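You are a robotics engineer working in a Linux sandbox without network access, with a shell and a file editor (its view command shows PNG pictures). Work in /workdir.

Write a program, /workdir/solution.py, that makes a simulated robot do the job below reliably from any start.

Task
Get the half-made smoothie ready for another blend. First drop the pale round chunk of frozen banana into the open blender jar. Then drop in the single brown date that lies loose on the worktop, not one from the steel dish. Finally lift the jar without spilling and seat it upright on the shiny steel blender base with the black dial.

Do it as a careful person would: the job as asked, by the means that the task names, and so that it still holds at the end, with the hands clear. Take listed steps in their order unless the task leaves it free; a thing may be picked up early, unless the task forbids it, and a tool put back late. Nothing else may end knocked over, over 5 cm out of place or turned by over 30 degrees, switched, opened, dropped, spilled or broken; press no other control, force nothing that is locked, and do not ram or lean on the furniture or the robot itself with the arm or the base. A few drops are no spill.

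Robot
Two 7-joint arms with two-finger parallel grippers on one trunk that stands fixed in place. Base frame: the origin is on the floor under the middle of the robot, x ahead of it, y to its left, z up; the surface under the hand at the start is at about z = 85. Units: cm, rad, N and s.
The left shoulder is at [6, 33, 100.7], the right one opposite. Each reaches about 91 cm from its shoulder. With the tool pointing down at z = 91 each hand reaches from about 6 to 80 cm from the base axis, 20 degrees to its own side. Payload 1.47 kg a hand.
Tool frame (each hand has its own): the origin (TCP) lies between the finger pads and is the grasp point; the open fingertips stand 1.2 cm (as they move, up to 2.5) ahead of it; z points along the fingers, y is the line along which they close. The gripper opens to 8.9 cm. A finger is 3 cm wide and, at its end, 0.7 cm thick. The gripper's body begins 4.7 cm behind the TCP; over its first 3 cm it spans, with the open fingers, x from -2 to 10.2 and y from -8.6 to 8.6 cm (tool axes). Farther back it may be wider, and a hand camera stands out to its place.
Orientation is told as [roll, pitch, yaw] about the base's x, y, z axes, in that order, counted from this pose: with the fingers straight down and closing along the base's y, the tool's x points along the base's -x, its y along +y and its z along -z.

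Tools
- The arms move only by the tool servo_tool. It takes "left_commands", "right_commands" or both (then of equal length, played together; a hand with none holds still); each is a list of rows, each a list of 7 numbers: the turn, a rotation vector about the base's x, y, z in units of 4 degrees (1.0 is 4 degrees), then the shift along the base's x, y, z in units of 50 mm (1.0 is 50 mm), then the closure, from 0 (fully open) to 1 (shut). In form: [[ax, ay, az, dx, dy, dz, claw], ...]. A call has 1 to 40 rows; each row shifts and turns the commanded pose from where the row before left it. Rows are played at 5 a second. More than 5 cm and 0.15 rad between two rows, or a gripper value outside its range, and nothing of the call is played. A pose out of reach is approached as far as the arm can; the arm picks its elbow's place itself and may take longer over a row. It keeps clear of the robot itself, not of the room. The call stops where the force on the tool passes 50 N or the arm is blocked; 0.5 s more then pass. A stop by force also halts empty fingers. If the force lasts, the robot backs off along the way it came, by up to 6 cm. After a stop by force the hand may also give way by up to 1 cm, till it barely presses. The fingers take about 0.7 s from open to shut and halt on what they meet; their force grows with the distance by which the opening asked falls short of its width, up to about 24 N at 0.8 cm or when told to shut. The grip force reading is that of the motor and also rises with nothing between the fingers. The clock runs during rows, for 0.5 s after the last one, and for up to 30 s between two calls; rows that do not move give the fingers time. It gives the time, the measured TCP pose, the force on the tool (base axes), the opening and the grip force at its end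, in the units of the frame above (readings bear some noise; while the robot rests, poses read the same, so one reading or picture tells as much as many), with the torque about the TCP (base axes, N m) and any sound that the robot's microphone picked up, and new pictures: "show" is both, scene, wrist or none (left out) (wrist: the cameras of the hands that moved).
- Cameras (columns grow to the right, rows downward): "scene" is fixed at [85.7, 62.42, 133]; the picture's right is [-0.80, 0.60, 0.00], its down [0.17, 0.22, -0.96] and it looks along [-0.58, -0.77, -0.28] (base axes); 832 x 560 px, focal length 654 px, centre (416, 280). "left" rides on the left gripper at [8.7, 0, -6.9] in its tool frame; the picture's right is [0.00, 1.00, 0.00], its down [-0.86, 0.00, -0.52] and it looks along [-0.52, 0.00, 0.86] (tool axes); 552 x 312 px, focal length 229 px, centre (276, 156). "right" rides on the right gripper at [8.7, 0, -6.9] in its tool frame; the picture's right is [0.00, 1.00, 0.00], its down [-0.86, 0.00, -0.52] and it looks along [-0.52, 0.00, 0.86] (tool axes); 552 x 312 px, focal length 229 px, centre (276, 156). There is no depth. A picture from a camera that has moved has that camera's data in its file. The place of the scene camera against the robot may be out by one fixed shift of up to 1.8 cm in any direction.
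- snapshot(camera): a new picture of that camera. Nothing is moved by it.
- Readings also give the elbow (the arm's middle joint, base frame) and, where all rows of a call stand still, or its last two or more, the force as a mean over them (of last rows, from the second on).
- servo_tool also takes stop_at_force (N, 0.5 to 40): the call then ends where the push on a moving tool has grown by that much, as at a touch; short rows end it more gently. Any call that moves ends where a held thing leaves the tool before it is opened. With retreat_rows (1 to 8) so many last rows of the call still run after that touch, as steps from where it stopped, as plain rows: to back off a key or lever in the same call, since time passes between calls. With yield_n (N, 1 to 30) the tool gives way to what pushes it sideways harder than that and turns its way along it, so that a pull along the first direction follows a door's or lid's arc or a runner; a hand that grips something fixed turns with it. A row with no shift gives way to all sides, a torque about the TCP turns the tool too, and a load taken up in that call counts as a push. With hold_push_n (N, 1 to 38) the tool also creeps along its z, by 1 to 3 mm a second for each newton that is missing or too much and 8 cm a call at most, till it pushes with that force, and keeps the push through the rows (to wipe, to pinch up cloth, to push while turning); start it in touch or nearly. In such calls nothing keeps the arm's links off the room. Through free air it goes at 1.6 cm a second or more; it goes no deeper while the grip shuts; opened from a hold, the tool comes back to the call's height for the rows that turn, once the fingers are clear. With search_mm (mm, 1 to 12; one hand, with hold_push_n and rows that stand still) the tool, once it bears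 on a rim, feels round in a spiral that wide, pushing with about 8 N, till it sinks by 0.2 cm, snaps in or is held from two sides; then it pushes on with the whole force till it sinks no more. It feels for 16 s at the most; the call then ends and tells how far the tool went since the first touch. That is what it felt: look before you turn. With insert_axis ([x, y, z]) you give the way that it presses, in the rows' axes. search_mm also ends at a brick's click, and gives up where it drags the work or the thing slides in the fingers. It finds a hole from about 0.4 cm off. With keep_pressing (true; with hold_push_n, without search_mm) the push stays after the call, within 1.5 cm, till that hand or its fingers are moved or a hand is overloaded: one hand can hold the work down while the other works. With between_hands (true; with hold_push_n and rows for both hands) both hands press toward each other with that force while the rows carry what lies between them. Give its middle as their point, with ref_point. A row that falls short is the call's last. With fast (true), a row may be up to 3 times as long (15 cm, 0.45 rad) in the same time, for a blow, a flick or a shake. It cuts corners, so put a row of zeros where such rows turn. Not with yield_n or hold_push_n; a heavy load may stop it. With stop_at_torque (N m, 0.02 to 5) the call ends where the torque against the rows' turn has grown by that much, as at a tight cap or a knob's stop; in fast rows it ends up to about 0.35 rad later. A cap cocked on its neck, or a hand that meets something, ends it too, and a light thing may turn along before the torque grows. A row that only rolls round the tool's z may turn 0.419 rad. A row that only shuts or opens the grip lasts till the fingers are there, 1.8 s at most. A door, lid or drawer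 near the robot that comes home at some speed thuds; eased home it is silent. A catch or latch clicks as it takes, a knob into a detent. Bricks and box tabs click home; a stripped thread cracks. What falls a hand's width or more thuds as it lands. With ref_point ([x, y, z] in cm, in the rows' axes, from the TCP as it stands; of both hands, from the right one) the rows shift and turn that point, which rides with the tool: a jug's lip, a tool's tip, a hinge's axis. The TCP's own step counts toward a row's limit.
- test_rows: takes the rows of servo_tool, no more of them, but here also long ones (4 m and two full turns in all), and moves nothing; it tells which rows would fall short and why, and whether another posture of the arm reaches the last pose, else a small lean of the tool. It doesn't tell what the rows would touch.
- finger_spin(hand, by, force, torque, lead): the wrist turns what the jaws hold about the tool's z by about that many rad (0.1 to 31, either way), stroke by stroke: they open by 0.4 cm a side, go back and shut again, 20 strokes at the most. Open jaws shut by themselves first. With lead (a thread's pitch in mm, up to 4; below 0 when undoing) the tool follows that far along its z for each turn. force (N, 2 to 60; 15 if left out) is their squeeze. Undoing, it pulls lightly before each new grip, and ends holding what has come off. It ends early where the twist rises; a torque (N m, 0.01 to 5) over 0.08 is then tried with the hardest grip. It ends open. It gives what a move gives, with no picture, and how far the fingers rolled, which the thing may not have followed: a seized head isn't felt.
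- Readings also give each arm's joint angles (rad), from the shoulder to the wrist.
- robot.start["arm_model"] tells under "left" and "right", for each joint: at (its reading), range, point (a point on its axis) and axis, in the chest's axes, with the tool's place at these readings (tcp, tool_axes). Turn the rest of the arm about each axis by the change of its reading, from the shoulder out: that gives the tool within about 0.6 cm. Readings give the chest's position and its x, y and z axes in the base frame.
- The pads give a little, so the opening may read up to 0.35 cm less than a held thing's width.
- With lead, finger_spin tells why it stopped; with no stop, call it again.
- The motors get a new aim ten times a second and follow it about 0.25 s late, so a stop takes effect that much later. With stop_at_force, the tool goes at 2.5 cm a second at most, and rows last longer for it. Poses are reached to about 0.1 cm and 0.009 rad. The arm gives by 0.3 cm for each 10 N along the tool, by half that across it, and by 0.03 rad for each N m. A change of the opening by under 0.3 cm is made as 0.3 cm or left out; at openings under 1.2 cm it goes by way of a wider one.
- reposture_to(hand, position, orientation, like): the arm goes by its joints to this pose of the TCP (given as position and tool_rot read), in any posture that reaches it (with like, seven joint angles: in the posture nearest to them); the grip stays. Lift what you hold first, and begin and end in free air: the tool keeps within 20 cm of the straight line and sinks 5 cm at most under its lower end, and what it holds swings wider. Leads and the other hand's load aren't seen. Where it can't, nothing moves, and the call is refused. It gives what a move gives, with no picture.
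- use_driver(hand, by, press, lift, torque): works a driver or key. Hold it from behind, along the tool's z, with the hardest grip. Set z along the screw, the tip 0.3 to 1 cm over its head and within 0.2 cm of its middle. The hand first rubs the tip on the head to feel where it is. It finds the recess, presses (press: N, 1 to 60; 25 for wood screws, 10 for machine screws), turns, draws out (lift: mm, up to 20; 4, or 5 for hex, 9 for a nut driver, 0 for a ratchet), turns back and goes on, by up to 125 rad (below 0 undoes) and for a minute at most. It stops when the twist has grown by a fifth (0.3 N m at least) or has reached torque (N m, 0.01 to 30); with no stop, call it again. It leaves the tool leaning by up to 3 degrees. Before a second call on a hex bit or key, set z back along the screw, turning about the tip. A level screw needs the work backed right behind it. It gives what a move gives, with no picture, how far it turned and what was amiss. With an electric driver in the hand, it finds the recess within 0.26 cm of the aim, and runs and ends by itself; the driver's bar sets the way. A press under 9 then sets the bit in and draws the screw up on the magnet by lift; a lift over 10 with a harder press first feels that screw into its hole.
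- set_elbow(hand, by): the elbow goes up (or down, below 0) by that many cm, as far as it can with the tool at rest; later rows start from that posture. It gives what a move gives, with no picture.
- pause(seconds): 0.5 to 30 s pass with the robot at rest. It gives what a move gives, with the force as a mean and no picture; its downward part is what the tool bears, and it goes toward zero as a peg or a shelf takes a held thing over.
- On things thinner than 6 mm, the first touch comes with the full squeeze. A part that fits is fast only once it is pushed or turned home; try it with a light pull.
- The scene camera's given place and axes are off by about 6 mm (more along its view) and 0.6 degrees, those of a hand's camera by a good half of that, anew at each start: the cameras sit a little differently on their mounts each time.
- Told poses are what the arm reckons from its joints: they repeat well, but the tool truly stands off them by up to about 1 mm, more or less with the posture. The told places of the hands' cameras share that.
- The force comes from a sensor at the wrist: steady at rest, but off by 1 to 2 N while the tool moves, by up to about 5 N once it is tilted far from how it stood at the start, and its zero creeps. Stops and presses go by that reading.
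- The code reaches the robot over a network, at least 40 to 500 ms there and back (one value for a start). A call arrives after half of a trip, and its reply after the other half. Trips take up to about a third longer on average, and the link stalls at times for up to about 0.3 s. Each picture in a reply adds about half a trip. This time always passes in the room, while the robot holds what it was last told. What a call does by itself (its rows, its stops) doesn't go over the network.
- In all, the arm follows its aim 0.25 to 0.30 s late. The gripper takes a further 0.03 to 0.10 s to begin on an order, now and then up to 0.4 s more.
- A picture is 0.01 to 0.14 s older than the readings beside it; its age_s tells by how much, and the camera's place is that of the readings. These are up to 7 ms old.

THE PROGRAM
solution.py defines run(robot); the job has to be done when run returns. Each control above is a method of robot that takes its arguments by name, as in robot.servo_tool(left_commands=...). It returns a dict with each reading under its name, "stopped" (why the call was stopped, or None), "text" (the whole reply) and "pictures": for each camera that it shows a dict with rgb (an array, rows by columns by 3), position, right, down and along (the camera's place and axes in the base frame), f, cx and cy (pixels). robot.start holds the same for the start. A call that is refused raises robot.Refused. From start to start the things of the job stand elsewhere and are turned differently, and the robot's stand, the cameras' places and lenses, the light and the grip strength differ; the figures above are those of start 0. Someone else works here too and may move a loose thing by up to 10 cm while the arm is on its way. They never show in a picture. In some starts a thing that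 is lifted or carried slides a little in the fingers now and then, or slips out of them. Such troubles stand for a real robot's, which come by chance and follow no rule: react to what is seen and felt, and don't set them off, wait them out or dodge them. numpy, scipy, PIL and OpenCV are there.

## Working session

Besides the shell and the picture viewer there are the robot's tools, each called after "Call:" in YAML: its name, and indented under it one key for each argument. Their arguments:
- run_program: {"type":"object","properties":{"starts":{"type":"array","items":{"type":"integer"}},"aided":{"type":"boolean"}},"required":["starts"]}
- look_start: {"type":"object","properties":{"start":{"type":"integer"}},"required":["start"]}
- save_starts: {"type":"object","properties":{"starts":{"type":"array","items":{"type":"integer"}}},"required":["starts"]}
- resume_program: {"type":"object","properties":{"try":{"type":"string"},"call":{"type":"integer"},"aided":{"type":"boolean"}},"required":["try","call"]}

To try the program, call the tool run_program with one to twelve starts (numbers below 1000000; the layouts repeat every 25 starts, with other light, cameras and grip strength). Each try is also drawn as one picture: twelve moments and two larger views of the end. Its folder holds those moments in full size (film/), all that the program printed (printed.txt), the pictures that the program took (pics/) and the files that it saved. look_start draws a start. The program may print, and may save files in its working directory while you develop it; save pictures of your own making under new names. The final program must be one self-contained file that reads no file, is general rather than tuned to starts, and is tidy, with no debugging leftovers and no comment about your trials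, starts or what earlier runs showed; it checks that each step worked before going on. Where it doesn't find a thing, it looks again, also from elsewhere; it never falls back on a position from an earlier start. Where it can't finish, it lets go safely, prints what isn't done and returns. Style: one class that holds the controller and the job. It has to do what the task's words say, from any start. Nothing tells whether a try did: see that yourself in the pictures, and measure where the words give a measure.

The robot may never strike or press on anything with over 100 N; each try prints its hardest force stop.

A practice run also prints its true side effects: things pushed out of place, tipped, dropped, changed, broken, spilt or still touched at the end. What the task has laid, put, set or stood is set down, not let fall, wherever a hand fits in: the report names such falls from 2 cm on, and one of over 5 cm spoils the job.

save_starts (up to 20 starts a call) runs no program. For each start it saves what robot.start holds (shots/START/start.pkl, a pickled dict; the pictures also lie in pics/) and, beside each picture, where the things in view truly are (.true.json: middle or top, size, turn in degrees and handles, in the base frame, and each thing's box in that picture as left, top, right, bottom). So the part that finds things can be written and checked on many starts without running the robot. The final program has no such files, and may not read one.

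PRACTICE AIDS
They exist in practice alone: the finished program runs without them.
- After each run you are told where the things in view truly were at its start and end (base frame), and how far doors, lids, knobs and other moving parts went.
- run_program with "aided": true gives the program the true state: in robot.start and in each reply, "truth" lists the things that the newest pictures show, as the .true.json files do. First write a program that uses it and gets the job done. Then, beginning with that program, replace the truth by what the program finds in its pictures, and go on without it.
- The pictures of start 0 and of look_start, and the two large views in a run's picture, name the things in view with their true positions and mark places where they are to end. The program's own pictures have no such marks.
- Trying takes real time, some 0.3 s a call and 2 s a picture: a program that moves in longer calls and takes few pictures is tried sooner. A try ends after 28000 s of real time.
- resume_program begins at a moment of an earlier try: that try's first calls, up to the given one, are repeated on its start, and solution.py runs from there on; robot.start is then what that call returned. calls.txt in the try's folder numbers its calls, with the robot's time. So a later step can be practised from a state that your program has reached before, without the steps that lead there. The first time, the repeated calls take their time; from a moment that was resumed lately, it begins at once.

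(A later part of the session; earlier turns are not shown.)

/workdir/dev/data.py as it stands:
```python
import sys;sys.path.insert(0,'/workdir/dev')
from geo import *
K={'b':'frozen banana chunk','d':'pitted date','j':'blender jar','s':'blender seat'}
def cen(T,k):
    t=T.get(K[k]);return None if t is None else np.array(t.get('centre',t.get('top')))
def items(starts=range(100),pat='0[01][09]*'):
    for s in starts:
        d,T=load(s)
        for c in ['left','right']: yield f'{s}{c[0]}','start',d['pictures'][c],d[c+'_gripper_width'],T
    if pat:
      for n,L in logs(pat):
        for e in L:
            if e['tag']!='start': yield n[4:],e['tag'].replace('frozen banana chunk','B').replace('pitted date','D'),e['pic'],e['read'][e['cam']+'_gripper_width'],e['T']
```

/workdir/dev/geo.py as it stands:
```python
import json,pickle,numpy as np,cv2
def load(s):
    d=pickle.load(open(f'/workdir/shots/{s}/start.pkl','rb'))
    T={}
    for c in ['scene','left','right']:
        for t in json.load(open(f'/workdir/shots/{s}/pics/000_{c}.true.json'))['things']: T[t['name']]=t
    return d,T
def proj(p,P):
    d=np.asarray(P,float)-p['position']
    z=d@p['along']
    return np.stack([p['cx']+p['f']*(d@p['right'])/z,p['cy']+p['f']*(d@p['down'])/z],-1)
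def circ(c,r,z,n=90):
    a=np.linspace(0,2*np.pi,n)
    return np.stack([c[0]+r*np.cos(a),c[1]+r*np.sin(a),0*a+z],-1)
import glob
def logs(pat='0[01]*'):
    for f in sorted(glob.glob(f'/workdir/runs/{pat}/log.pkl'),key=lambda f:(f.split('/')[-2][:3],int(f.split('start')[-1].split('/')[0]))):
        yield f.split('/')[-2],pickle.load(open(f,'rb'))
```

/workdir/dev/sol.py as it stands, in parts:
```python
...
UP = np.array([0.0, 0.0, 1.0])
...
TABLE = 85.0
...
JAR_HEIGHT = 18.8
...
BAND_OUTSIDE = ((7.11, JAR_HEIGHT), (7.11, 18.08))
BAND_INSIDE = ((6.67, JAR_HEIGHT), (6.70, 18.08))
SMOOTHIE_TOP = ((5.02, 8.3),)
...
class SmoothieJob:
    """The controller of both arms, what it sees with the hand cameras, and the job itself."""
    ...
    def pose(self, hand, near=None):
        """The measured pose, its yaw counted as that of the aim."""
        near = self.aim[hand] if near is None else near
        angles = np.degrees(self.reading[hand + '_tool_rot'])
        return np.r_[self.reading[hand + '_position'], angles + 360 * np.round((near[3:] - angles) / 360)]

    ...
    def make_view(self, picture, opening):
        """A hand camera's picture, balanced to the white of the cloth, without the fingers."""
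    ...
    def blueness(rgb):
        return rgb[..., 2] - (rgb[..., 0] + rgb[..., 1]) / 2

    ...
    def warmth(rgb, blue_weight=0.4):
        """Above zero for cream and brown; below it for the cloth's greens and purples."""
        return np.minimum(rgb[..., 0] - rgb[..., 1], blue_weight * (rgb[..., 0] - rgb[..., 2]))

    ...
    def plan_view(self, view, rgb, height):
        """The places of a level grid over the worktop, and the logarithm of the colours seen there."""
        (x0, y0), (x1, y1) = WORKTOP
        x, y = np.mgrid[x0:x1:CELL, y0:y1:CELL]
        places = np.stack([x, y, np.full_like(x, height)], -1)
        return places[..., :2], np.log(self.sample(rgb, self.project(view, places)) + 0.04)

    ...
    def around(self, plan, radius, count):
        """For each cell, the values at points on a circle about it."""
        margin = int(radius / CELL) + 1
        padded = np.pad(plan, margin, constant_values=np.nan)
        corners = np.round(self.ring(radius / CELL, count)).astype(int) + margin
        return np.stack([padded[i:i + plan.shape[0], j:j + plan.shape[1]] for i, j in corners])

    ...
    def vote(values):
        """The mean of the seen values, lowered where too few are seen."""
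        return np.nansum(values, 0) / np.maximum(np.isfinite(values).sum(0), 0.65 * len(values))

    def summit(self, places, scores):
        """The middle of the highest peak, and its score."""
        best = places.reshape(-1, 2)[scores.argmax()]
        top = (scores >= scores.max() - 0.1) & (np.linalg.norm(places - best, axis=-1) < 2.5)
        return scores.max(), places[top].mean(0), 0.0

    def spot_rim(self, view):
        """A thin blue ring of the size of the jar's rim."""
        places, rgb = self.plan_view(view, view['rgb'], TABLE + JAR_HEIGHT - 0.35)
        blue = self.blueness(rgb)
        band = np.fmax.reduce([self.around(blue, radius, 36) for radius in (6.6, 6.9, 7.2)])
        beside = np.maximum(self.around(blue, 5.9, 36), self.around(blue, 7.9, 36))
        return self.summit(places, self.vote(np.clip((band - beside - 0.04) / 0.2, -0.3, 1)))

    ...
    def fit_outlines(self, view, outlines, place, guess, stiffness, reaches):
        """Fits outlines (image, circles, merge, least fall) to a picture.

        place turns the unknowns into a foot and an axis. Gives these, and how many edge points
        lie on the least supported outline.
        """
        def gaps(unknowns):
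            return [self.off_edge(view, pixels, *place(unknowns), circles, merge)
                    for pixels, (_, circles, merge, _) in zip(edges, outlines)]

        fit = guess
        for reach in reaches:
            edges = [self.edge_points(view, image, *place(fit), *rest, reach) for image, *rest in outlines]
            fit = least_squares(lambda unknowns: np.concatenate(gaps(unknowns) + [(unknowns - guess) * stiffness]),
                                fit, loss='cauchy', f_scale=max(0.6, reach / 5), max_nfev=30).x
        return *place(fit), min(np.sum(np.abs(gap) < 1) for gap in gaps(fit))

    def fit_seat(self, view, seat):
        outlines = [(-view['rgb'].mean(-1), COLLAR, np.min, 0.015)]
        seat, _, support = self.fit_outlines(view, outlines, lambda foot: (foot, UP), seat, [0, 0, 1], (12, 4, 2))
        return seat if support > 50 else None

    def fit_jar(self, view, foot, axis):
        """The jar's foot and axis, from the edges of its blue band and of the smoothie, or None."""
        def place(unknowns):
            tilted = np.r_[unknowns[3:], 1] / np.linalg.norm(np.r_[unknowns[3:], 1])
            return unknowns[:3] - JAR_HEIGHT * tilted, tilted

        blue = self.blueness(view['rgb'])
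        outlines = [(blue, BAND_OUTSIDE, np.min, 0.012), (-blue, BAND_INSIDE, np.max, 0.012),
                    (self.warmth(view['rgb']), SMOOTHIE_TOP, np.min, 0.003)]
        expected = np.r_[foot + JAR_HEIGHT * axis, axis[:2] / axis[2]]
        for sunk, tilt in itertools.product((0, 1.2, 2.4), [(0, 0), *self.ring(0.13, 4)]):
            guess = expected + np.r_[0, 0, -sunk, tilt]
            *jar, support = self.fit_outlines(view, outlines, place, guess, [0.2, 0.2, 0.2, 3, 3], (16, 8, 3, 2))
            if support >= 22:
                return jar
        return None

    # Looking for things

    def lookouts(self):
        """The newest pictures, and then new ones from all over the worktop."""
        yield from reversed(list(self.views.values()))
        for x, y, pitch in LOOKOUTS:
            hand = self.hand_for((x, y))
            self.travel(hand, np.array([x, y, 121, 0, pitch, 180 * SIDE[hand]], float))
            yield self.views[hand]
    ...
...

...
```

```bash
            yaw = self.bearing(hand, food) + SIDE[hand] * turn
            tip_depth = 2.5 * np.cos(np.radians(pitch)) + 1.5 * abs(np.sin(np.radians(pitch)))
            grasp = np.r_[food[:2], TABLE + 0.25 + tip_depth, 0, pitch, yaw]
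            clearance = self.clearance(grasp[:3] + swept @ self.axes(grasp).T)
            cost = 3 * max(0, 2.5 - clearance) + abs(pitch) / 15 + abs(turn - 180) / 200
            if name == 'date':
                askew = abs((yaw - food[2] + 90) % 180 - 90)
                cost += min((askew / 14) ** 2, 4 + ((90 - askew) / 8) ** 2)
            if clearance > -1:
                options.append((cost, grasp))
        for _, grasp in sorted(options, key=lambda option: option[0])[:25]:
            if self.in_reach(hand, [self.approach(grasp)[0], grasp]):
                return grasp
        raise RuntimeError(f'there is no room to take hold of the {name}')

    def holds_food(self, hand):
        return 1.0 < self.width(hand) < 4.6

    def pick_up(self, hand, name, food):
        """Tries once to lift the food off the worktop."""
        self.notice_jar(self.views[hand])
        self.opening[hand] = FOOD_OPENING
        grasp = self.plan_grasp(hand, name, food)
        if not self.travel(hand, self.approach(grasp)[0]):
            return False
        for stage in range(3):
            jar_moved = (self.notice_jar(self.views[hand]) or 0) > 2
            seen = self.spot(self.views[hand], name)
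            if jar_moved or seen is None or self.apart(seen, grasp) > 1.5:
                break
            grasp[:2] = seen[:2]
            if not self.move(hand, [*self.approach(grasp), grasp][stage + 1], step=2, touch=GUARD, look=stage < 2):
                break
        else:
            self.grip(hand, 0)
            self.grasp = (hand, grasp)
            if not self.holds_food(hand):
                self.grip(hand, FOOD_OPENING)
        self.move(hand, self.approach(grasp)[0], step=3)
        return self.holds_food(hand)

    def release_in_jar(self, hand):
        """Lets go of the food in the mouth of the jar, and tells whether it was still held there."""
        for _ in range(5):
            self.travel(hand, self.above(hand, self.jar, TRAVEL + 1, 2))
            if not self.holds_food(hand):
                return False
            moved = self.notice_jar(self.views[hand])
            if moved is None:
                self.locate_jar(hand)
            if moved is None or moved > 1.5:
                continue
            inside = self.move(hand, self.above(hand, self.jar, TABLE + JAR_HEIGHT + 0.7, 1), step=2, touch=GUARD)
            if not self.holds_food(hand):
                return False
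            moved = self.notice_jar(self.views[hand])
            if inside and moved is not None and moved < 1.5:
                self.grip(hand, self.width(hand) + 2.2)
                self.move(hand, self.above(hand, self.jar, TRAVEL + 1, 2), look=False)
                self.grip(hand, 0)
                if not self.holds_food(hand):
                    return True
        raise RuntimeError('the hand does not get into the mouth of the jar')

    def drop_in(self, name):
        over_jar = False
        for _ in range(8):
            food = self.find(name)
            if food is None and over_jar:
                return
            if food is None:
                raise RuntimeError(f'the {name} is nowhere to be seen')
            hand = self.hand_for(food)
            dropped = self.pick_up(hand, name, food) and self.release_in_jar(hand)
            over_jar = self.apart(self.aim[hand], self.jar) < 8
            self.grasp = None
            self.grip(hand, FOOD_OPENING, look=True)
            if dropped:
                return
        raise RuntimeError(f'the {name} does not stay in the fingers')

    # The jar

    def held_jar(self):
        """The held jar's foot and axis in the base frame, as last measured in the hand."""
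        pose = self.pose('left')
        foot, axis = self.held @ self.axes(pose).T
        return pose[:3] + foot, axis

    def measure_held(self, foot, axis):
        """Measures how the jar sits in the hand, starting from a guess; tells whether it was seen."""
        jar = self.fit_jar(self.views['left'], foot, axis)
        if jar is not None:
            pose = self.pose('left')
            self.held = np.array([jar[0] - pose[:3], jar[1]]) @ self.axes(pose)
        return jar is not None

    def holds_jar(self):
        return self.width('left') > 0.25

    def foot_height(self):
        return self.held_jar()[0][2] - self.height_error

    def carry(self, foot, step, touch=None):
        """Moves the jar, upright, so that its foot comes to a place; then measures it in the hand anew."""
        pose = self.pose('left')
        righting = Rotation.from_rotvec(np.cross(self.held_jar()[1], self.upright))
        angles = (righting * Rotation.from_euler('xyz', pose[3:], degrees=True)).as_euler('xyz', degrees=True)
        goal = np.r_[0, 0, 0, angles + 360 * np.round((pose[3:] - angles) / 360)]
        goal[:3] = foot + self.height_error * UP - self.axes(goal) @ self.held[0]
        self.move('left', self.aim['left'] + goal - pose, step, turn=2.0, touch=touch)
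        return self.holds_jar() and self.measure_held(*self.held_jar())

    def lower(self, height, force=3.0):
        """Lowers the jar straight down until it touches, or until its foot is at that height."""
        goal = self.shifted(self.aim['left'], (height - self.foot_height()) * UP)
        touched = not self.move('left', goal, step=0.2 if self.foot_height() - height < 4 else 0.5, touch=force)
        self.measure_held(*self.held_jar())
        return touched

    def let_go_of_jar(self):
        self.grip('left', PINCH_OPENING)
        self.held = None
        self.move('left', self.backed(self.aim['left'], 10), step=2)

    def put_jar_back(self):
        if self.holds_jar():
            if self.apart(self.held_jar()[0], self.jar) > 4:
                self.carry(np.r_[self.held_jar()[0][:2], SEAT_FLOOR + 5], step=1.5)
                self.carry(np.r_[self.jar[:2], SEAT_FLOOR + 5], step=2)
            self.carry(self.jar + 2.5 * UP, step=1.5, touch=GUARD)
            self.carry(self.jar + 0.8 * UP, step=0.5, touch=GUARD)
            self.lower(TABLE - 3)
        self.let_go_of_jar()

    def pinch_jar(self):
        """Tries once to close the left hand on the wall of the jar."""
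        self.opening['left'] = PINCH_OPENING
        pinch = np.r_[self.jar + PINCH_OFFSET, PINCH_ANGLES]
        self.travel('left', self.backed(pinch, 13))
        moved = self.notice_jar(self.views['left'])
        if moved is None:
            self.locate_jar('left')
        if moved is None or moved > 3:
            return False
        for distance in (6.5, 0):
            pinch[:3] = self.jar + PINCH_OFFSET
            there = self.move('left', self.backed(pinch, distance), step=1.5, touch=GUARD)
            jar = self.fit_jar(self.views['left'], self.jar, UP) if there else None
            rim = None if jar is None else jar[0] + JAR_HEIGHT * jar[1]
            if rim is None or self.apart(rim, self.jar) > 1.2 or jar[1][2] < 0.995:
                self.move('left', self.backed(self.aim['left'], 13 - distance), step=2)
                return False
            self.jar[:2] = rim[:2]
        self.upright, self.height_error = jar[1], jar[0][2] - TABLE
        self.grip('left', 0, look=True)
        if self.holds_jar() and self.width('left') < 1.5 and self.measure_held(*jar):
            return True
        self.let_go_of_jar()
        return False

    def bring_jar_over_seat(self):
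        """Lifts and carries the jar; tells whether it stayed firmly in the fingers."""
        taken = self.held.copy()
        for height, step in ((TABLE + 3, 1), (SEAT_FLOOR + 5.5, 2)):
            seen = self.carry(np.r_[self.held_jar()[0][:2], height], step)
            rim_slid = np.linalg.norm([1, JAR_HEIGHT] @ (self.held - taken))
            if not seen or rim_slid > 1.6 or self.held[1] @ taken[1] < np.cos(np.radians(8)):
                return False
        return self.carry(self.seat + 5 * UP, step=2)

    def set_jar_in_seat(self):
        """Feels for the seat with light touches from just above the collar; tells whether the jar is in."""
        hover = COLLAR_HEIGHT + 0.6
        for offset in np.concatenate([np.zeros((2, 2)), self.ring(0.22, 6), self.ring(0.43, 10)]):
            target = self.seat + np.r_[offset, hover]
            for _ in range(4):
                if not self.carry(target, step=1):
                    return False
                foot, axis = self.held_jar()
                if self.apart(foot, target) < 0.07 and np.linalg.norm(axis - self.upright) < 0.009:
                    break
            touched = self.lower(SEAT_FLOOR - 0.7)
            if touched and 0.3 < self.foot_height() - SEAT_FLOOR < COLLAR_HEIGHT - 0.4:
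                touched = self.lower(SEAT_FLOOR - 0.7, force=5.0)
            if touched and abs(self.foot_height() - SEAT_FLOOR) < 0.4:
                return True
            rise = SEAT_FLOOR + hover - self.foot_height()
            self.move('left', self.shifted(self.aim['left'], rise * UP), step=0.7, look=False)
            if not touched:
                return False
        return False

    def seat_jar(self):
        for _ in range(8):
            self.locate_seat()
            if not self.pinch_jar():
                continue
            if self.bring_jar_over_seat() and self.set_jar_in_seat():
                self.let_go_of_jar()
                jar = self.fit_jar(self.views['left'], self.seat, UP)
                if jar is None or np.linalg.norm(jar[0] - self.height_error * UP - self.seat) > 0.9:
                    raise RuntimeError('the jar is not seen to stand squarely in its seat')
                return
            self.put_jar_back()
        raise RuntimeError('the jar does not go into its seat')

    # The job

    def survey(self):
        self.go_over('left', PARK['left'])
        self.go_over('right', PARK['right'])
        self.locate_seat()
        self.locate_jar('left')

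    def clear_hands(self):
        """Sets down whatever is still held, and takes both hands away."""
        if self.held is not None:
            self.put_jar_back()
        if self.grasp is not None and self.holds_food(self.grasp[0]):
            hand, grasp = self.grasp
            self.travel(hand, self.approach(grasp)[0])
            self.move(hand, grasp, step=2, touch=GUARD, look=False)
            self.grip(hand, FOOD_OPENING)
            self.move(hand, self.approach(grasp)[0], look=False)
        self.travel('left', PARK['left'])

    def run(self):
        steps = [('finding the jar and the base', self.survey),
                 ('dropping the banana into the jar', lambda: self.drop_in('banana')),
                 ('dropping the date into the jar', lambda: self.drop_in('date')),
                 ('seating the jar on the base', self.seat_jar)]
        for index, (_, step) in enumerate(steps):
            try:
                step()
            except (RuntimeError, self.robot.Refused) as trouble:
                print(f'Not done: {", ".join(name for name, _ in steps[index:])} ({trouble}).')
                break
        else:
            print('Done: the banana and the date are in the jar, and the jar is seated on its base.')
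        self.clear_hands()


def run(robot):
    SmoothieJob(robot).run()
E
cat > dev/ev4.py <<'E'
from data import *
import sol,collections,types,sys,time
np.set_printoptions(precision=2,suppress=True,linewidth=170)
J=sol.SmoothieJob.__new__(sol.SmoothieJob)
which=sys.argv[1]
R=collections.defaultdict(list)
TAGS={'b':['start','B survey','B z110','B z97','B z91','park'],'d':['start','D survey','D z110','D z97','D z91','park'],'j':['start','B overjar','B injar','D overjar','D injar','jar hover','jar pre','B park','B survey','B z97','D z97','park'],'s':['start','seat top','park','B survey','D survey']}
for n,tag,pic,w,T in items():
    for k in which:
        if tag not in TAGS[k] or (k in 'bd' and tag=='start' and n[-1]!='lr'[k=='d']):continue
        p,j,s=cen(T,k),cen(T,'j'),cen(T,'s')
        if p is None or j is None or s is None: continue
        v=J.make_view(pic,w);J.jar=np.r_[j[:2],85];J.seat=s
        sc,q,hd=J.spot_rim(v) if k=='j' else J.spot_collar(v) if k=='s' else J.spot_food(v,{'b':'banana','d':'date'}[k])
        e=99 if q is None else np.linalg.norm(q-p[:2])
        R[k,tag].append((sc,e,abs((hd-T[K[k]]['yaw'])%180-90) if k=='d' else 0,n,q))
for key,r in R.items():
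    A=np.array([x[:3] for x in r]);ok=A[:,1]<2.5
    print(key,len(r),'right',ok.sum(),end=' ')
    if ok.any():print('score',np.percentile(A[ok,0],[0,5,25,50]),'err',np.percentile(A[ok,1],[50,95,100]),'head',np.percentile(A[ok,2],[50,100]) if key[0]=='d' else '',end=' ')
    print('low',[x[3] for x in r if x[1]<2.5 and x[0]<0.6][:5],'wrong',[(x[3],round(float(x[0]),2),x[4].round().tolist()) for x in sorted(r,key=lambda x:-x[0]) if x[1]>=2.5 and x[4] is not None][:2])
E
cd dev; (time python3 ev4.py bd) > o1.txt 2>&1 & cd /workdir/dev; time python3 ev4.py js; wait; cat o1.txt
```

```text
('j', 'start') 200 right 196 score [0.36 0.71 0.82 0.92] err [0.38 0.83 1.15] head  low ['21l', '28r', '46l', '53r', '55l'] wrong [('90r', 0.32, [44.0, -48.0]), ('65r', 0.31, [45.0, -48.0])]
('s', 'start') 200 right 138 score [0.39 0.5  0.72 0.88] err [1.24 2.22 2.47] head  low ['12r', '15r', '16r', '32r', '35r'] wrong [('21r', 0.62, [60.0, 43.0]), ('66r', 0.61, [65.0, 49.0])]
('j', 'B survey') 16 right 6 score [0.43 0.46 0.59 0.75] err [0.32 0.5  0.54] head  low ['start4', 'start6'] wrong [('start14', 0.46, [46.0, 36.0]), ('start13', 0.46, [42.0, 12.0])]
('s', 'B survey') 16 right 3 score [0.13 0.15 0.22 0.32] err [1.66 1.82 1.84] head  low ['start1', 'start6'] wrong [('start5', 0.52, [29.0, 14.0]), ('start7', 0.36, [24.0, 4.0])]
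('j', 'B z97') 16 right 0 low [] wrong [('start15', 0.04, [57.0, 40.0]), ('start6', 0.02, [59.0, 4.0])]
('j', 'B overjar') 16 right 16 score [0.76 0.79 0.89 0.96] err [0.22 0.4  0.42] head  low [] wrong []
('j', 'B injar') 16 right 16 score [0.68 0.73 0.78 0.84] err [0.37 0.62 0.72] head  low [] wrong []
('j', 'B park') 16 right 10 score [0.64 0.64 0.73 0.85] err [0.3  0.6  0.73] head  low [] wrong [('start2', 0.51, [54.0, 30.0]), ('start14', 0.43, [57.0, 13.0])]
('s', 'D survey') 18 right 0 low [] wrong [('start15', 0.73, [74.0, -20.0]), ('start15', 0.71, [74.0, -20.0])]
('j', 'D z97') 18 right 0 low [] wrong [('start15', 0.55, [49.0, -22.0]), ('start15', 0.48, [49.0, -21.0])]
('j', 'D overjar') 15 right 15 score [0.88 0.89 0.93 0.95] err [0.24 0.43 0.52] head  low [] wrong []
('j', 'D injar') 15 right 15 score [0.72 0.73 0.84 0.85] err [0.36 0.54 0.57] head  low [] wrong []
('s', 'seat top') 16 right 16 score [1. 1. 1. 1.] err [0.26 0.49 0.61] head  low [] wrong []
('j', 'jar hover') 16 right 16 score [0.91 0.91 0.95 0.99] err [0.23 0.45 0.48] head  low [] wrong []
('j', 'jar pre') 16 right 16 score [0.84 0.85 0.9  0.97] err [0.25 0.63 0.7 ] head  low [] wrong []
('b', 'start') 100 right 98 score [0.32 0.97 0.99 1.  ] err [0.41 0.92 1.79] head  low ['53l'] wrong [('14l', 0.29, [52.0, -4.0]), ('78l', 0.0, [33.0, 23.0])]
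('d', 'start') 100 right 96 score [0.5  0.82 0.94 0.98] err [0.4  0.89 1.06] head [1.33 8.16] low ['3r', '99r'] wrong [('43r', 0.14, [34.0, 43.0]), ('93r', 0.12, [32.0, 34.0])]
('b', 'B survey') 16 right 16 score [1. 1. 1. 1.] err [0.17 0.46 0.74] head  low [] wrong []
('b', 'B z110') 16 right 16 score [1. 1. 1. 1.] err [0.25 0.58 0.66] head  low [] wrong []
('b', 'B z97') 16 right 16 score [0.99 0.99 1.   1.  ] err [0.25 0.57 0.62] head  low [] wrong []
('b', 'B z91') 16 right 15 score [0.94 0.95 0.99 1.  ] err [0.34 0.58 0.66] head  low [] wrong []
('d', 'D survey') 18 right 18 score [0.94 0.96 0.99 0.99] err [0.3  0.47 0.49] head [1.35 4.26] low [] wrong []
('d', 'D z110') 18 right 18 score [0.96 0.98 0.99 0.99] err [0.31 0.62 0.67] head [0.77 3.91] low [] wrong []
('d', 'D z97') 18 right 18 score [0.99 1.   1.   1.  ] err [0.28 0.52 0.58] head [1.58 2.88] low [] wrong []
('d', 'D z91') 18 right 18 score [0.97 0.99 1.   1.  ] err [0.31 0.41 0.63] head [1.28 7.25] low [] wrong []

real	0m13.435s
user	0m11.917s
sys	0m0.988s
real	0m47.594s
user	0m51.462s
sys	0m9.371s
```

```bash
cd /workdir/dev; python3 - <<'E'
s=open('sol.py').read()
s=s.replace('''        """A thin blue ring of the size of the jar's rim."""
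        places, rgb = self.plan_view(view, view['rgb'], TABLE + JAR_HEIGHT - 0.35)
''','''        """A thin blue ring of the size of the jar's rim, with the tan smoothie below it."""
        _, rgb = self.plan_view(view, view['rgb'], TABLE + SMOOTHIE_TOP[0][1])
        tan = self.vote(np.clip(self.around(self.warmth(rgb), 3.0, 12) / 0.04 - 0.5, -1, 0.5))
        places, rgb = self.plan_view(view, view['rgb'], TABLE + JAR_HEIGHT - 0.35)
''')
s=s.replace('''        return self.summit(places, self.vote(np.clip((band - beside - 0.04) / 0.2, -0.3, 1)))''','''        return self.summit(places, self.vote(np.clip((band - beside - 0.04) / 0.2, -0.3, 1)) + 0.3 * tan - 0.1)''')
open('sol.py','w').write(s)
E
cat > ev5.py <<'E'
from data import *
import sol,time
np.set_printoptions(precision=2,suppress=True,linewidth=170)
J=sol.SmoothieJob.__new__(sol.SmoothieJob)
orig=J.fit_outlines;sup=[]
def fo(*a):
    r=orig(*a);sup.append(int(r[2]));return r
J.fit_outlines=fo
for n,L in logs('0[01][09]*'):
    E={}
    for e in L:E.setdefault(e['tag'],e)
    V=lambda t:J.make_view(E[t]['pic'],E[t]['read']['left_gripper_width'])
    sup.clear();t0=time.time()
    s=cen(E['seat top']['T'],'s');sf=J.fit_seat(V('seat top'),s+[0.4,-0.3,0])
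    out=f'{n[9:]} seat {sf-s}';a0=None
    for t in ['jar pre','jar at','jar held','jar lift','jar aligned']:
        j=cen(E[t]['T'],'j');f=j-[0,0,9.4];r=J.fit_jar(V(t),f+[0.4,0.3,0.5],sol.UP)
        if r is None: out+=f' {t[4:]} None';continue
        if t=='jar at':a0=r[1];z0=r[0][2]-85
        if t=='jar pre': out+=f' pre{(r[0]+18.8*r[1]-j)[:2]}'
        elif t=='jar aligned':
            ax=r[1]-a0;out+=f' al tilt{np.degrees(ax[:2])} foot-seat err{(r[0]-(j-9.4*(sol.UP+ax))-(sf-s))[:2]} z{r[0][2]-z0-f[2]:.2f}'
        elif t!='jar lift': out+=f' {t[4:]}{np.degrees(r[1][:2])}'
    print(out,sup,round(time.time()-t0,1))
E
python3 ev4.py j > o1.txt & python3 ev5.py; wait; cut -c1-200 o1.txt
```

```text
1 seat [-0.03  0.1   0.16] pre[ 0.01 -0.04] at[-0.03 -0.19] held[ 0.06 -0.17] al tilt[ 0.11 -0.88] foot-seat err[ 0.01 -0.12] z0.05 [94, 76, 38, 30, 36, 43] 0.2
2 seat [-0.09 -0.18 -0.55] pre[-0.07 -0.31] at[-0.26 -0.3 ] held[-0.4  -0.33] al tilt[-0.29 -0.79] foot-seat err[0.14 0.01] z0.03 [96, 71, 7, 47, 2, 35, 3, 29, 11, 42] 0.6
3 seat [0.   0.17 0.4 ] pre[0.04 0.15] at[-0.17 -0.1 ] held[-0.16 -0.09] al tilt[ 0.2  -0.36] foot-seat err[ 0.05 -0.15] z-0.04 [94, 76, 38, 31, 29, 34] 0.3
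4 seat [ 0.26 -0.05 -0.36] pre[ 0.32 -0.18] at[-0.05  0.22] held[-0.24  0.34] al tilt[ 0.   -0.76] foot-seat err[ 0.09 -0.05] z0.03 [93, 71, 45, 31, 36, 35] 0.3
5 seat [ 0.07  0.27 -0.62] pre[0.14 0.1 ] at[ 0.18 -0.26] held[ 0.21 -0.46] al tilt[ 0.16 -0.19] foot-seat err[ 0.01 -0.2 ] z-0.08 [97, 77, 61, 47, 55, 48] 0.4
6 seat [0.04 0.31 0.5 ] pre[0.03 0.34] at[-0.04 -0.18] held[-0.02 -0.25] al tilt[ 0.32 -0.19] foot-seat err[-0.    0.01] z-0.03 [95, 66, 47, 35, 33, 39] 0.3
7 seat [0.15 0.3  0.15] pre[0.1  0.36] at[-0.6   0.29] held[-0.5   0.34] al tilt[-2.04 -0.5 ] foot-seat err[ 0.05 -0.27] z-0.07 [95, 73, 44, 33, 30, 54] 0.3
8 seat [-0.03  0.14  0.76] pre[0.04 0.27] at[0.03 0.3 ] held[-0.2   0.44] al tilt[-1.68 -0.35] foot-seat err[0.04 0.08] z0.02 [92, 75, 41, 32, 28, 46] 0.3
9 seat [-0.24  0.15 -0.06] pre[-0.15  0.08] at[ 0.14 -0.01] held[ 0.29 -0.2 ] al tilt[ 0.16 -0.29] foot-seat err[ 0.13 -0.12] z-0.03 [91, 70, 40, 35, 32, 38] 0.3
10 seat [ 0.05 -0.   -0.48] pre[ 0.08 -0.09] at[ 0.01 -0.13] held[ 0.   -0.06] al tilt[ 0.69 -0.11] foot-seat err[ 0.1  -0.17] z-0.07 [96, 83, 56, 43, 49, 50] 0.3
11 seat [-0.07 -0.15  0.24] pre[-0.14 -0.05] at[0.09 0.22] held[0.08 0.33] al tilt[ 0.41 -0.36] foot-seat err[0.03 0.03] z-0.10 [91, 74, 40, 31, 27, 35] 0.2
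12 seat [-0.15  0.09 -0.38] pre[-0.1   0.01] at[ 0.06 -0.14] held[-0.11 -0.22] al tilt[-0.07 -0.71] foot-seat err[0.02 0.1 ] z0.08 [93, 72, 53, 10, 36, 37, 39] 0.4
13 seat [-0.39  0.07  0.27] pre[-0.33 -0.04] at[-0.   -0.28] held[-0.3  -0.39] al tilt[-0.3 -0.4] foot-seat err[-0.01 -0.12] z-0.02 [92, 78, 50, 16, 36, 7, 36, 6, 11, 5, 4, 34] 0.8
14 seat [-0.64 -0.04 -0.04] pre[-0.6  -0.01] at[0.22 0.07] held[0.12 0.36] lift None al tilt[-0.15  0.37] foot-seat err[ 0.02 -0.04] z-0.02 [89, 69, 9, 45, 6, 12, 2, 2, 8, 23, 4, 20, 4, 3, 14, 12, 10, 13, 3, 12, 8, 5, 11, 10, 6, 33] 1.9
15 seat [ 0.26  0.11 -0.42] pre[ 0.25 -0.05] at[ 0.21 -0.12] held[-0.28 -0.42] al tilt[-0.64 -0.63] foot-seat err[-0.07  0.03] z0.04 [94, 79, 51, 34, 42, 43] 0.3
16 seat [-0.25  0.28  0.56] pre[-0.23  0.31] at[-0.11 -0.14] held[-0.25 -0.2 ] al tilt[ 0.27 -2.17] foot-seat err[0.09 0.03] z0.00 [95, 80, 42, 30, 24, 37] 0.3
('j', 'start') 200 right 196 score [0.31 0.63 0.8  0.89] err [0.4  0.83 1.15] head  low ['3r', '21l', '28r', '46l', '53r'] wrong [('90r', 0.13, [40.0, 13.0]), ('40r', 0.11, [22.0, -24.0])]
('j', 'B survey') 16 right 7 score [0.36 0.39 0.47 0.65] err [0.3  0.58 0.58] head  low ['start4', 'start6', 'start10'] wrong [('start1', 0.18, [42.0, 42.0]), ('start2', 0.17, [53.0, 43.0])]
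('j', 'B z97') 16 right 2 score [0.05 0.05 0.05 0.05] err [1.65 1.74 1.75] head  low ['start6', 'start15'] wrong [('start16', 0.05, [47.0, 7.0]), ('start4', 0.03, [44.0, 19.0])]
('j', 'B overjar') 16 right 16 score [0.72 0.79 0.89 0.94] err [0.2  0.38 0.39] head  low [] wrong []
('j', 'B injar') 16 right 16 score [0.59 0.66 0.78 0.85] err [0.4  0.61 0.67] head  low ['start8'] wrong []
('j', 'B park') 16 right 11 score [0.43 0.53 0.66 0.75] err [0.31 0.8  0.87] head  low ['start14'] wrong [('start2', 0.21, [54.0, 31.0]), ('start13', 0.14, [39.0, 43.0])]
('j', 'D z97') 18 right 0 low [] wrong [('start15', 0.27, [49.0, -22.0]), ('start15', 0.19, [49.0, -22.0])]
('j', 'D overjar') 15 right 15 score [0.93 0.94 0.98 1.  ] err [0.24 0.43 0.52] head  low [] wrong []
('j', 'D injar') 15 right 15 score [0.74 0.74 0.83 0.87] err [0.36 0.65 0.76] head  low [] wrong []
('j', 'jar hover') 16 right 16 score [0.96 0.96 1.   1.04] err [0.23 0.45 0.48] head  low [] wrong []
('j', 'jar pre') 16 right 16 score [0.89 0.9  0.95 1.02] err [0.25 0.63 0.7 ] head  low [] wrong []
```

```bash
cd /workdir/dev; sed -i 's/return \*place(fit), min(np.sum(np.abs(gap) < 1) for gap in gaps(fit))/return *place(fit), [np.sum(np.abs(gap) < 1) for gap in gaps(fit)]/' sol.py; cat > ev6.py <<'E'
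from data import *
import sol,time,sys
from sol import *
np.set_printoptions(precision=2,suppress=True,linewidth=170)
J=sol.SmoothieJob.__new__(sol.SmoothieJob)
def place(u):
    t=np.r_[u[3:],1]/np.linalg.norm(np.r_[u[3:],1]);return u[:3]-18.8*t,t
def fit(v,f,a,reaches,st=[0.2,0.2,0.2,3,3]):
    b=J.blueness(v['rgb'])
    o=[(b,BAND_OUTSIDE,np.min,0.012),(-b,BAND_INSIDE,np.max,0.012),(J.warmth(v['rgb']),SMOOTHIE_TOP,np.min,0.003)]
    return J.fit_outlines(v,o,place,np.r_[f+18.8*a,a[:2]/a[2]],st,reaches)
rng=np.random.default_rng(0)
cases=[]
for n,L in logs('0[01][09]*'):
    for e in L:
        if e['tag'] in ('jar lift','jar over','jar touch','jar lift3'):
            v=J.make_view(e['pic'],e['read']['left_gripper_width']);f=cen(e['T'],'j')-[0,0,9.4]
            r=max([fit(v,f+d,UP,(14,7,3,2)) for d in ([0,0,0],[.3,0,0],[-.3,0,0],[0,.3,0],[0,-.3,0],[0,0,.6],[0,0,-.6])],key=lambda r:sum(r[2]))
            cases.append((n+e['tag'],v,r,np.array(e['read']['left_position'])))
S=np.array([c[2][2] for c in cases]);print('true support',np.percentile(S,[0,5,50],axis=0),np.percentile(S.sum(1),[0,5,50]),[ (c[0],c[2][2]) for c in cases if min(c[2][2])<24])
P=[(Rotation.from_rotvec(rng.normal(size=3)*np.radians(3)),rng.normal(size=3)*[.3,.1,.6]) for _ in range(len(cases)*2)]
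for reaches in [(16,8,3,2),(30,14,7,3,2),(45,30,14,7,3,2),(30,30,14,14,7,3,2)]:
    ok=0;bad=[];t0=time.time()
    for (n,v,r,p),(R,t) in zip(cases*2,P):
        q=fit(v,p+R.apply(r[0]-p)+t,R.apply(r[1]),reaches)
        if np.linalg.norm(q[0]-r[0])<0.15: ok+=1
        else: bad.append((sum(q[2]),*map(int,q[2]),round(np.linalg.norm(q[0]-r[0]),1)))
    print(reaches,ok,len(P),round((time.time()-t0)/len(P),3),np.array(sorted(bad)[::-1][:5]).tolist())
E
python3 ev6.py
```

```text
true support [[17.  20.  39. ]
 [25.8 40.2 42. ]
 [38.  48.  50. ]] [ 77.  117.6 137. ] [('010_start10jar lift3', [np.int64(17), np.int64(20), np.int64(40)]), ('010_start16jar lift3', [np.int64(22), np.int64(45), np.int64(50)])]
(16, 8, 3, 2) 129 146 0.042 [[93.0, 20.0, 23.0, 50.0, 0.3], [82.0, 8.0, 21.0, 53.0, 0.3], [72.0, 15.0, 10.0, 47.0, 1.4], [71.0, 14.0, 25.0, 32.0, 0.7], [69.0, 15.0, 22.0, 32.0, 0.7]]
(30, 14, 7, 3, 2) 143 146 0.062 [[92.0, 25.0, 23.0, 44.0, 0.7], [92.0, 25.0, 23.0, 44.0, 0.7], [34.0, 5.0, 2.0, 27.0, 4.3]]
(45, 30, 14, 7, 3, 2) 144 146 0.054 [[92.0, 25.0, 23.0, 44.0, 0.7], [92.0, 25.0, 23.0, 44.0, 0.7]]
(30, 30, 14, 14, 7, 3, 2) 144 146 0.053 [[93.0, 25.0, 23.0, 45.0, 0.7], [92.0, 25.0, 23.0, 44.0, 0.7]]
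```

```bash
cd /workdir/dev; python3 - <<'E'
s=open('sol.py').read()
a=s.index("        expected = np.r_[foot + JAR_HEIGHT * axis, axis[:2] / axis[2]]")
b=s.index("    # Looking for things")
s=s[:a]+'''        guess = np.r_[foot + JAR_HEIGHT * axis, axis[:2] / axis[2]]
        fits = [self.fit_outlines(view, outlines, place, guess, [0.2, 0.2, 0.2, 3, 3], (*wide, 14, 7, 3, 2))
                for wide in ((), (45, 30))]
        foot, axis, support = max(fits, key=lambda fit: sum(fit[2]))
        return (foot, axis) if sum(support) >= 80 and min(support) >= 12 else None

'''+s[b:]
s=s.replace("return seat if support > 50 else None","return seat if support[0] > 50 else None")
s=s.replace('''        place turns the unknowns into a foot and an axis. Gives these, and how many edge points
        lie on the least supported outline.''','''        place turns the unknowns into a foot and an axis. Gives these, and how many edge points
        lie on each outline.''')
open('sol.py','w').write(s)
E
cat > tail.py <<'E'


# ---- dev logging ----
import pickle, sys, time, traceback
np.set_printoptions(precision=2, suppress=True, linewidth=200)
def fmt(x):
    if isinstance(x, dict): return '{}'
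    if isinstance(x, (list, tuple)): return '(' + ','.join(map(fmt, x)) + ')'
    if isinstance(x, float): return f'{x:.2f}'
    return str(x).replace('\n', '')
KEYS = {'frozen banana chunk': 'B', 'blender jar': 'J', 'pitted date': 'D', 'blender seat': 'S'}
class Dev(SmoothieJob):
    def __init__(s, robot):
        s.f = open('log.txt', 'w'); s.pics = []; s.T = {}; s.prev = {}; s.stack = []; s.events = []
        super().__init__(robot); s.truth(robot.start)
    def say(s, *a): print(' ' * len(s.stack), *a, file=s.f, flush=True)
    def truth(s, o):
        ch = ''
        for t in o.get('truth') or []:
            if t['name'] in KEYS:
                s.T[t['name']] = t; c = t.get('centre', t.get('top')); k = KEYS[t['name']]
                if k not in s.prev or np.linalg.norm(np.subtract(c, s.prev[k])) > (0.05 if k == 'J' else 0.25):
                    if k in 'JS' or s.stack[:1] != ['seat_jar']: ch += f" {k}{c} t{t.get('tilt')} y{t.get('yaw')}"
                    s.prev[k] = c
        return ch
    def servo(s, hand, rows, look, **kw):
        super().servo(hand, rows, look, **kw); o = s.reading; ch = s.truth(o)
        if look: s.pics.append(dict(tag='/'.join(s.stack), cam=hand, pic=o['pictures'][hand], T=dict(s.T), read={k: v for k, v in o.items() if k.startswith(hand + '_')}))
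        extra = [l for l in o['text'].split('\n') if not l.startswith(('left', 'right', 'chest', 'time', 'stopped', 'truth'))]
        s.say(f"[{o['time']}] #{len(s.pics) - 1 if look else ''} {hand[0]}", s.pose(hand).round(2), 'F', o[hand + '_force'], 'w', o[hand + '_gripper_width'], o[hand + '_gripper_force'], ch, (o['stopped'] or '')[:400 if 'as much as was asked' not in (o['stopped'] or '') else 18], str(extra)[:300] if extra else '')
def trace(name, nest=True):
    def f(s, *a, **k):
        if nest: s.say('>', name, fmt(a)); s.stack.append(name)
        try: r = getattr(SmoothieJob, name)(s, *a, **k)
        finally:
            if nest: s.stack.pop()
        x = ''
        if name == 'measure_held' and r: x = f'foot {s.held_jar()[0] - s.height_error * UP} tilt {np.degrees(s.held_jar()[1] - s.upright)[:2]} rim_t {[1, 18.8] @ s.held} ax_t {np.degrees(s.held[1])}'
        if name == 'locate_seat': x = s.seat
        if name == 'fit_outlines': s.support = fmt(r[2]); return r
        if name in ('fit_jar', 'fit_seat'):
            if s.stack[-1:] != ['pinch_jar'] and r is not None and name == 'fit_jar' and s.held is not None: return r
            x = s.support
        s.say('<', name, fmt(r), x); s.events.append((name, r if isinstance(r, (bool, np.bool_)) else r is not None)); return r
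    setattr(Dev, name, f)
for n in 'find locate_seat pick_up release_in_jar drop_in put_jar_back pinch_jar bring_jar_over_seat set_jar_in_seat seat_jar lower clear_hands'.split(): trace(n)
for n in 'spot_food spot_rim spot_collar fit_jar fit_seat fit_outlines measure_held plan_grasp in_reach'.split(): trace(n, False)
def run(robot):
    job = Dev(robot)
    try: job.run()
    except Exception: traceback.print_exc(file=job.f); raise
    finally:
        pickle.dump(job.pics, open('log.pkl', 'wb'))
        E = job.events
        print('t', job.reading['time'], {n: f'{sum(bool(r) for m, r in E if m == n)}/{sum(m == n for m, r in E)}' for n in ('find', 'pick_up', 'release_in_jar', 'pinch_jar', 'bring_jar_over_seat', 'lower', 'measure_held')})
E
cat > build.sh <<'E'
cd /workdir; cat dev/sol.py $1 dev/tail.py > solution.py; python3 -m py_compile solution.py
E
sh build.sh
```

```text
(no output)
```

Call:
run_program:
  starts: [2]
  aided: true

```text
start 2: the program ran to its end; ended at 162 s after 62 calls; force stops 0; side effects: none; picture: runs/012_start2/film.png
truly, at the start (base frame, cm): frozen banana chunk middle [59.2, 31.8, 86.2], turned 103.0 degrees; blender jar middle [44.3, -3.7, 94.4], turned -18.0 degrees; pitted date middle [56.5, -34.4, 85.8], turned -70.0 degrees; blender seat top [73.8, 6.9, 97.4], turned -90.0 degrees
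truly, at the end (base frame, cm): blender jar middle [73.8, 7.2, 106.8], turned -17.0 degrees
truly, parts that move: blender drive coupling turns from 0 (shut) to 360 (open) degrees: 0 at the start, 0 to 0 on the way, 0 at the end; blender speed dial turns from 0 (shut) to 100 (open) degrees: 0 at the start, 0 to 0 on the way, 0 at the end; food processor dial turns from 0 (shut) to 60 (open) degrees: 0 at the start, 0 to 0 on the way, 0 at the end; microwave door turns from 0 (shut) to 100 (open) degrees: 0 at the start, 0 to 0 on the way, 0 at the end; microwave power dial turns from 0 (shut) to 180 (open) degrees: 180 at the start, 180 to 180 on the way, 180 at the end; microwave timer dial turns from 0 (shut) to 300 (open) degrees: 0 at the start, 0 to 0 on the way, 0 at the end; right cupboard door turns from 0 (shut) to 108 (open) degrees: 0 at the start, 0 to 0 on the way, 0 at the end
Done: the banana and the date are in the jar, and the jar is seated on its base.
t 162.3 {'find': '4/4', 'pick_up': '2/2', 'release_in_jar': '2/2', 'pinch_jar': '1/1', 'bring_jar_over_seat': '1/1', 'lower': '1/1', 'measure_held': '9/9'}
```

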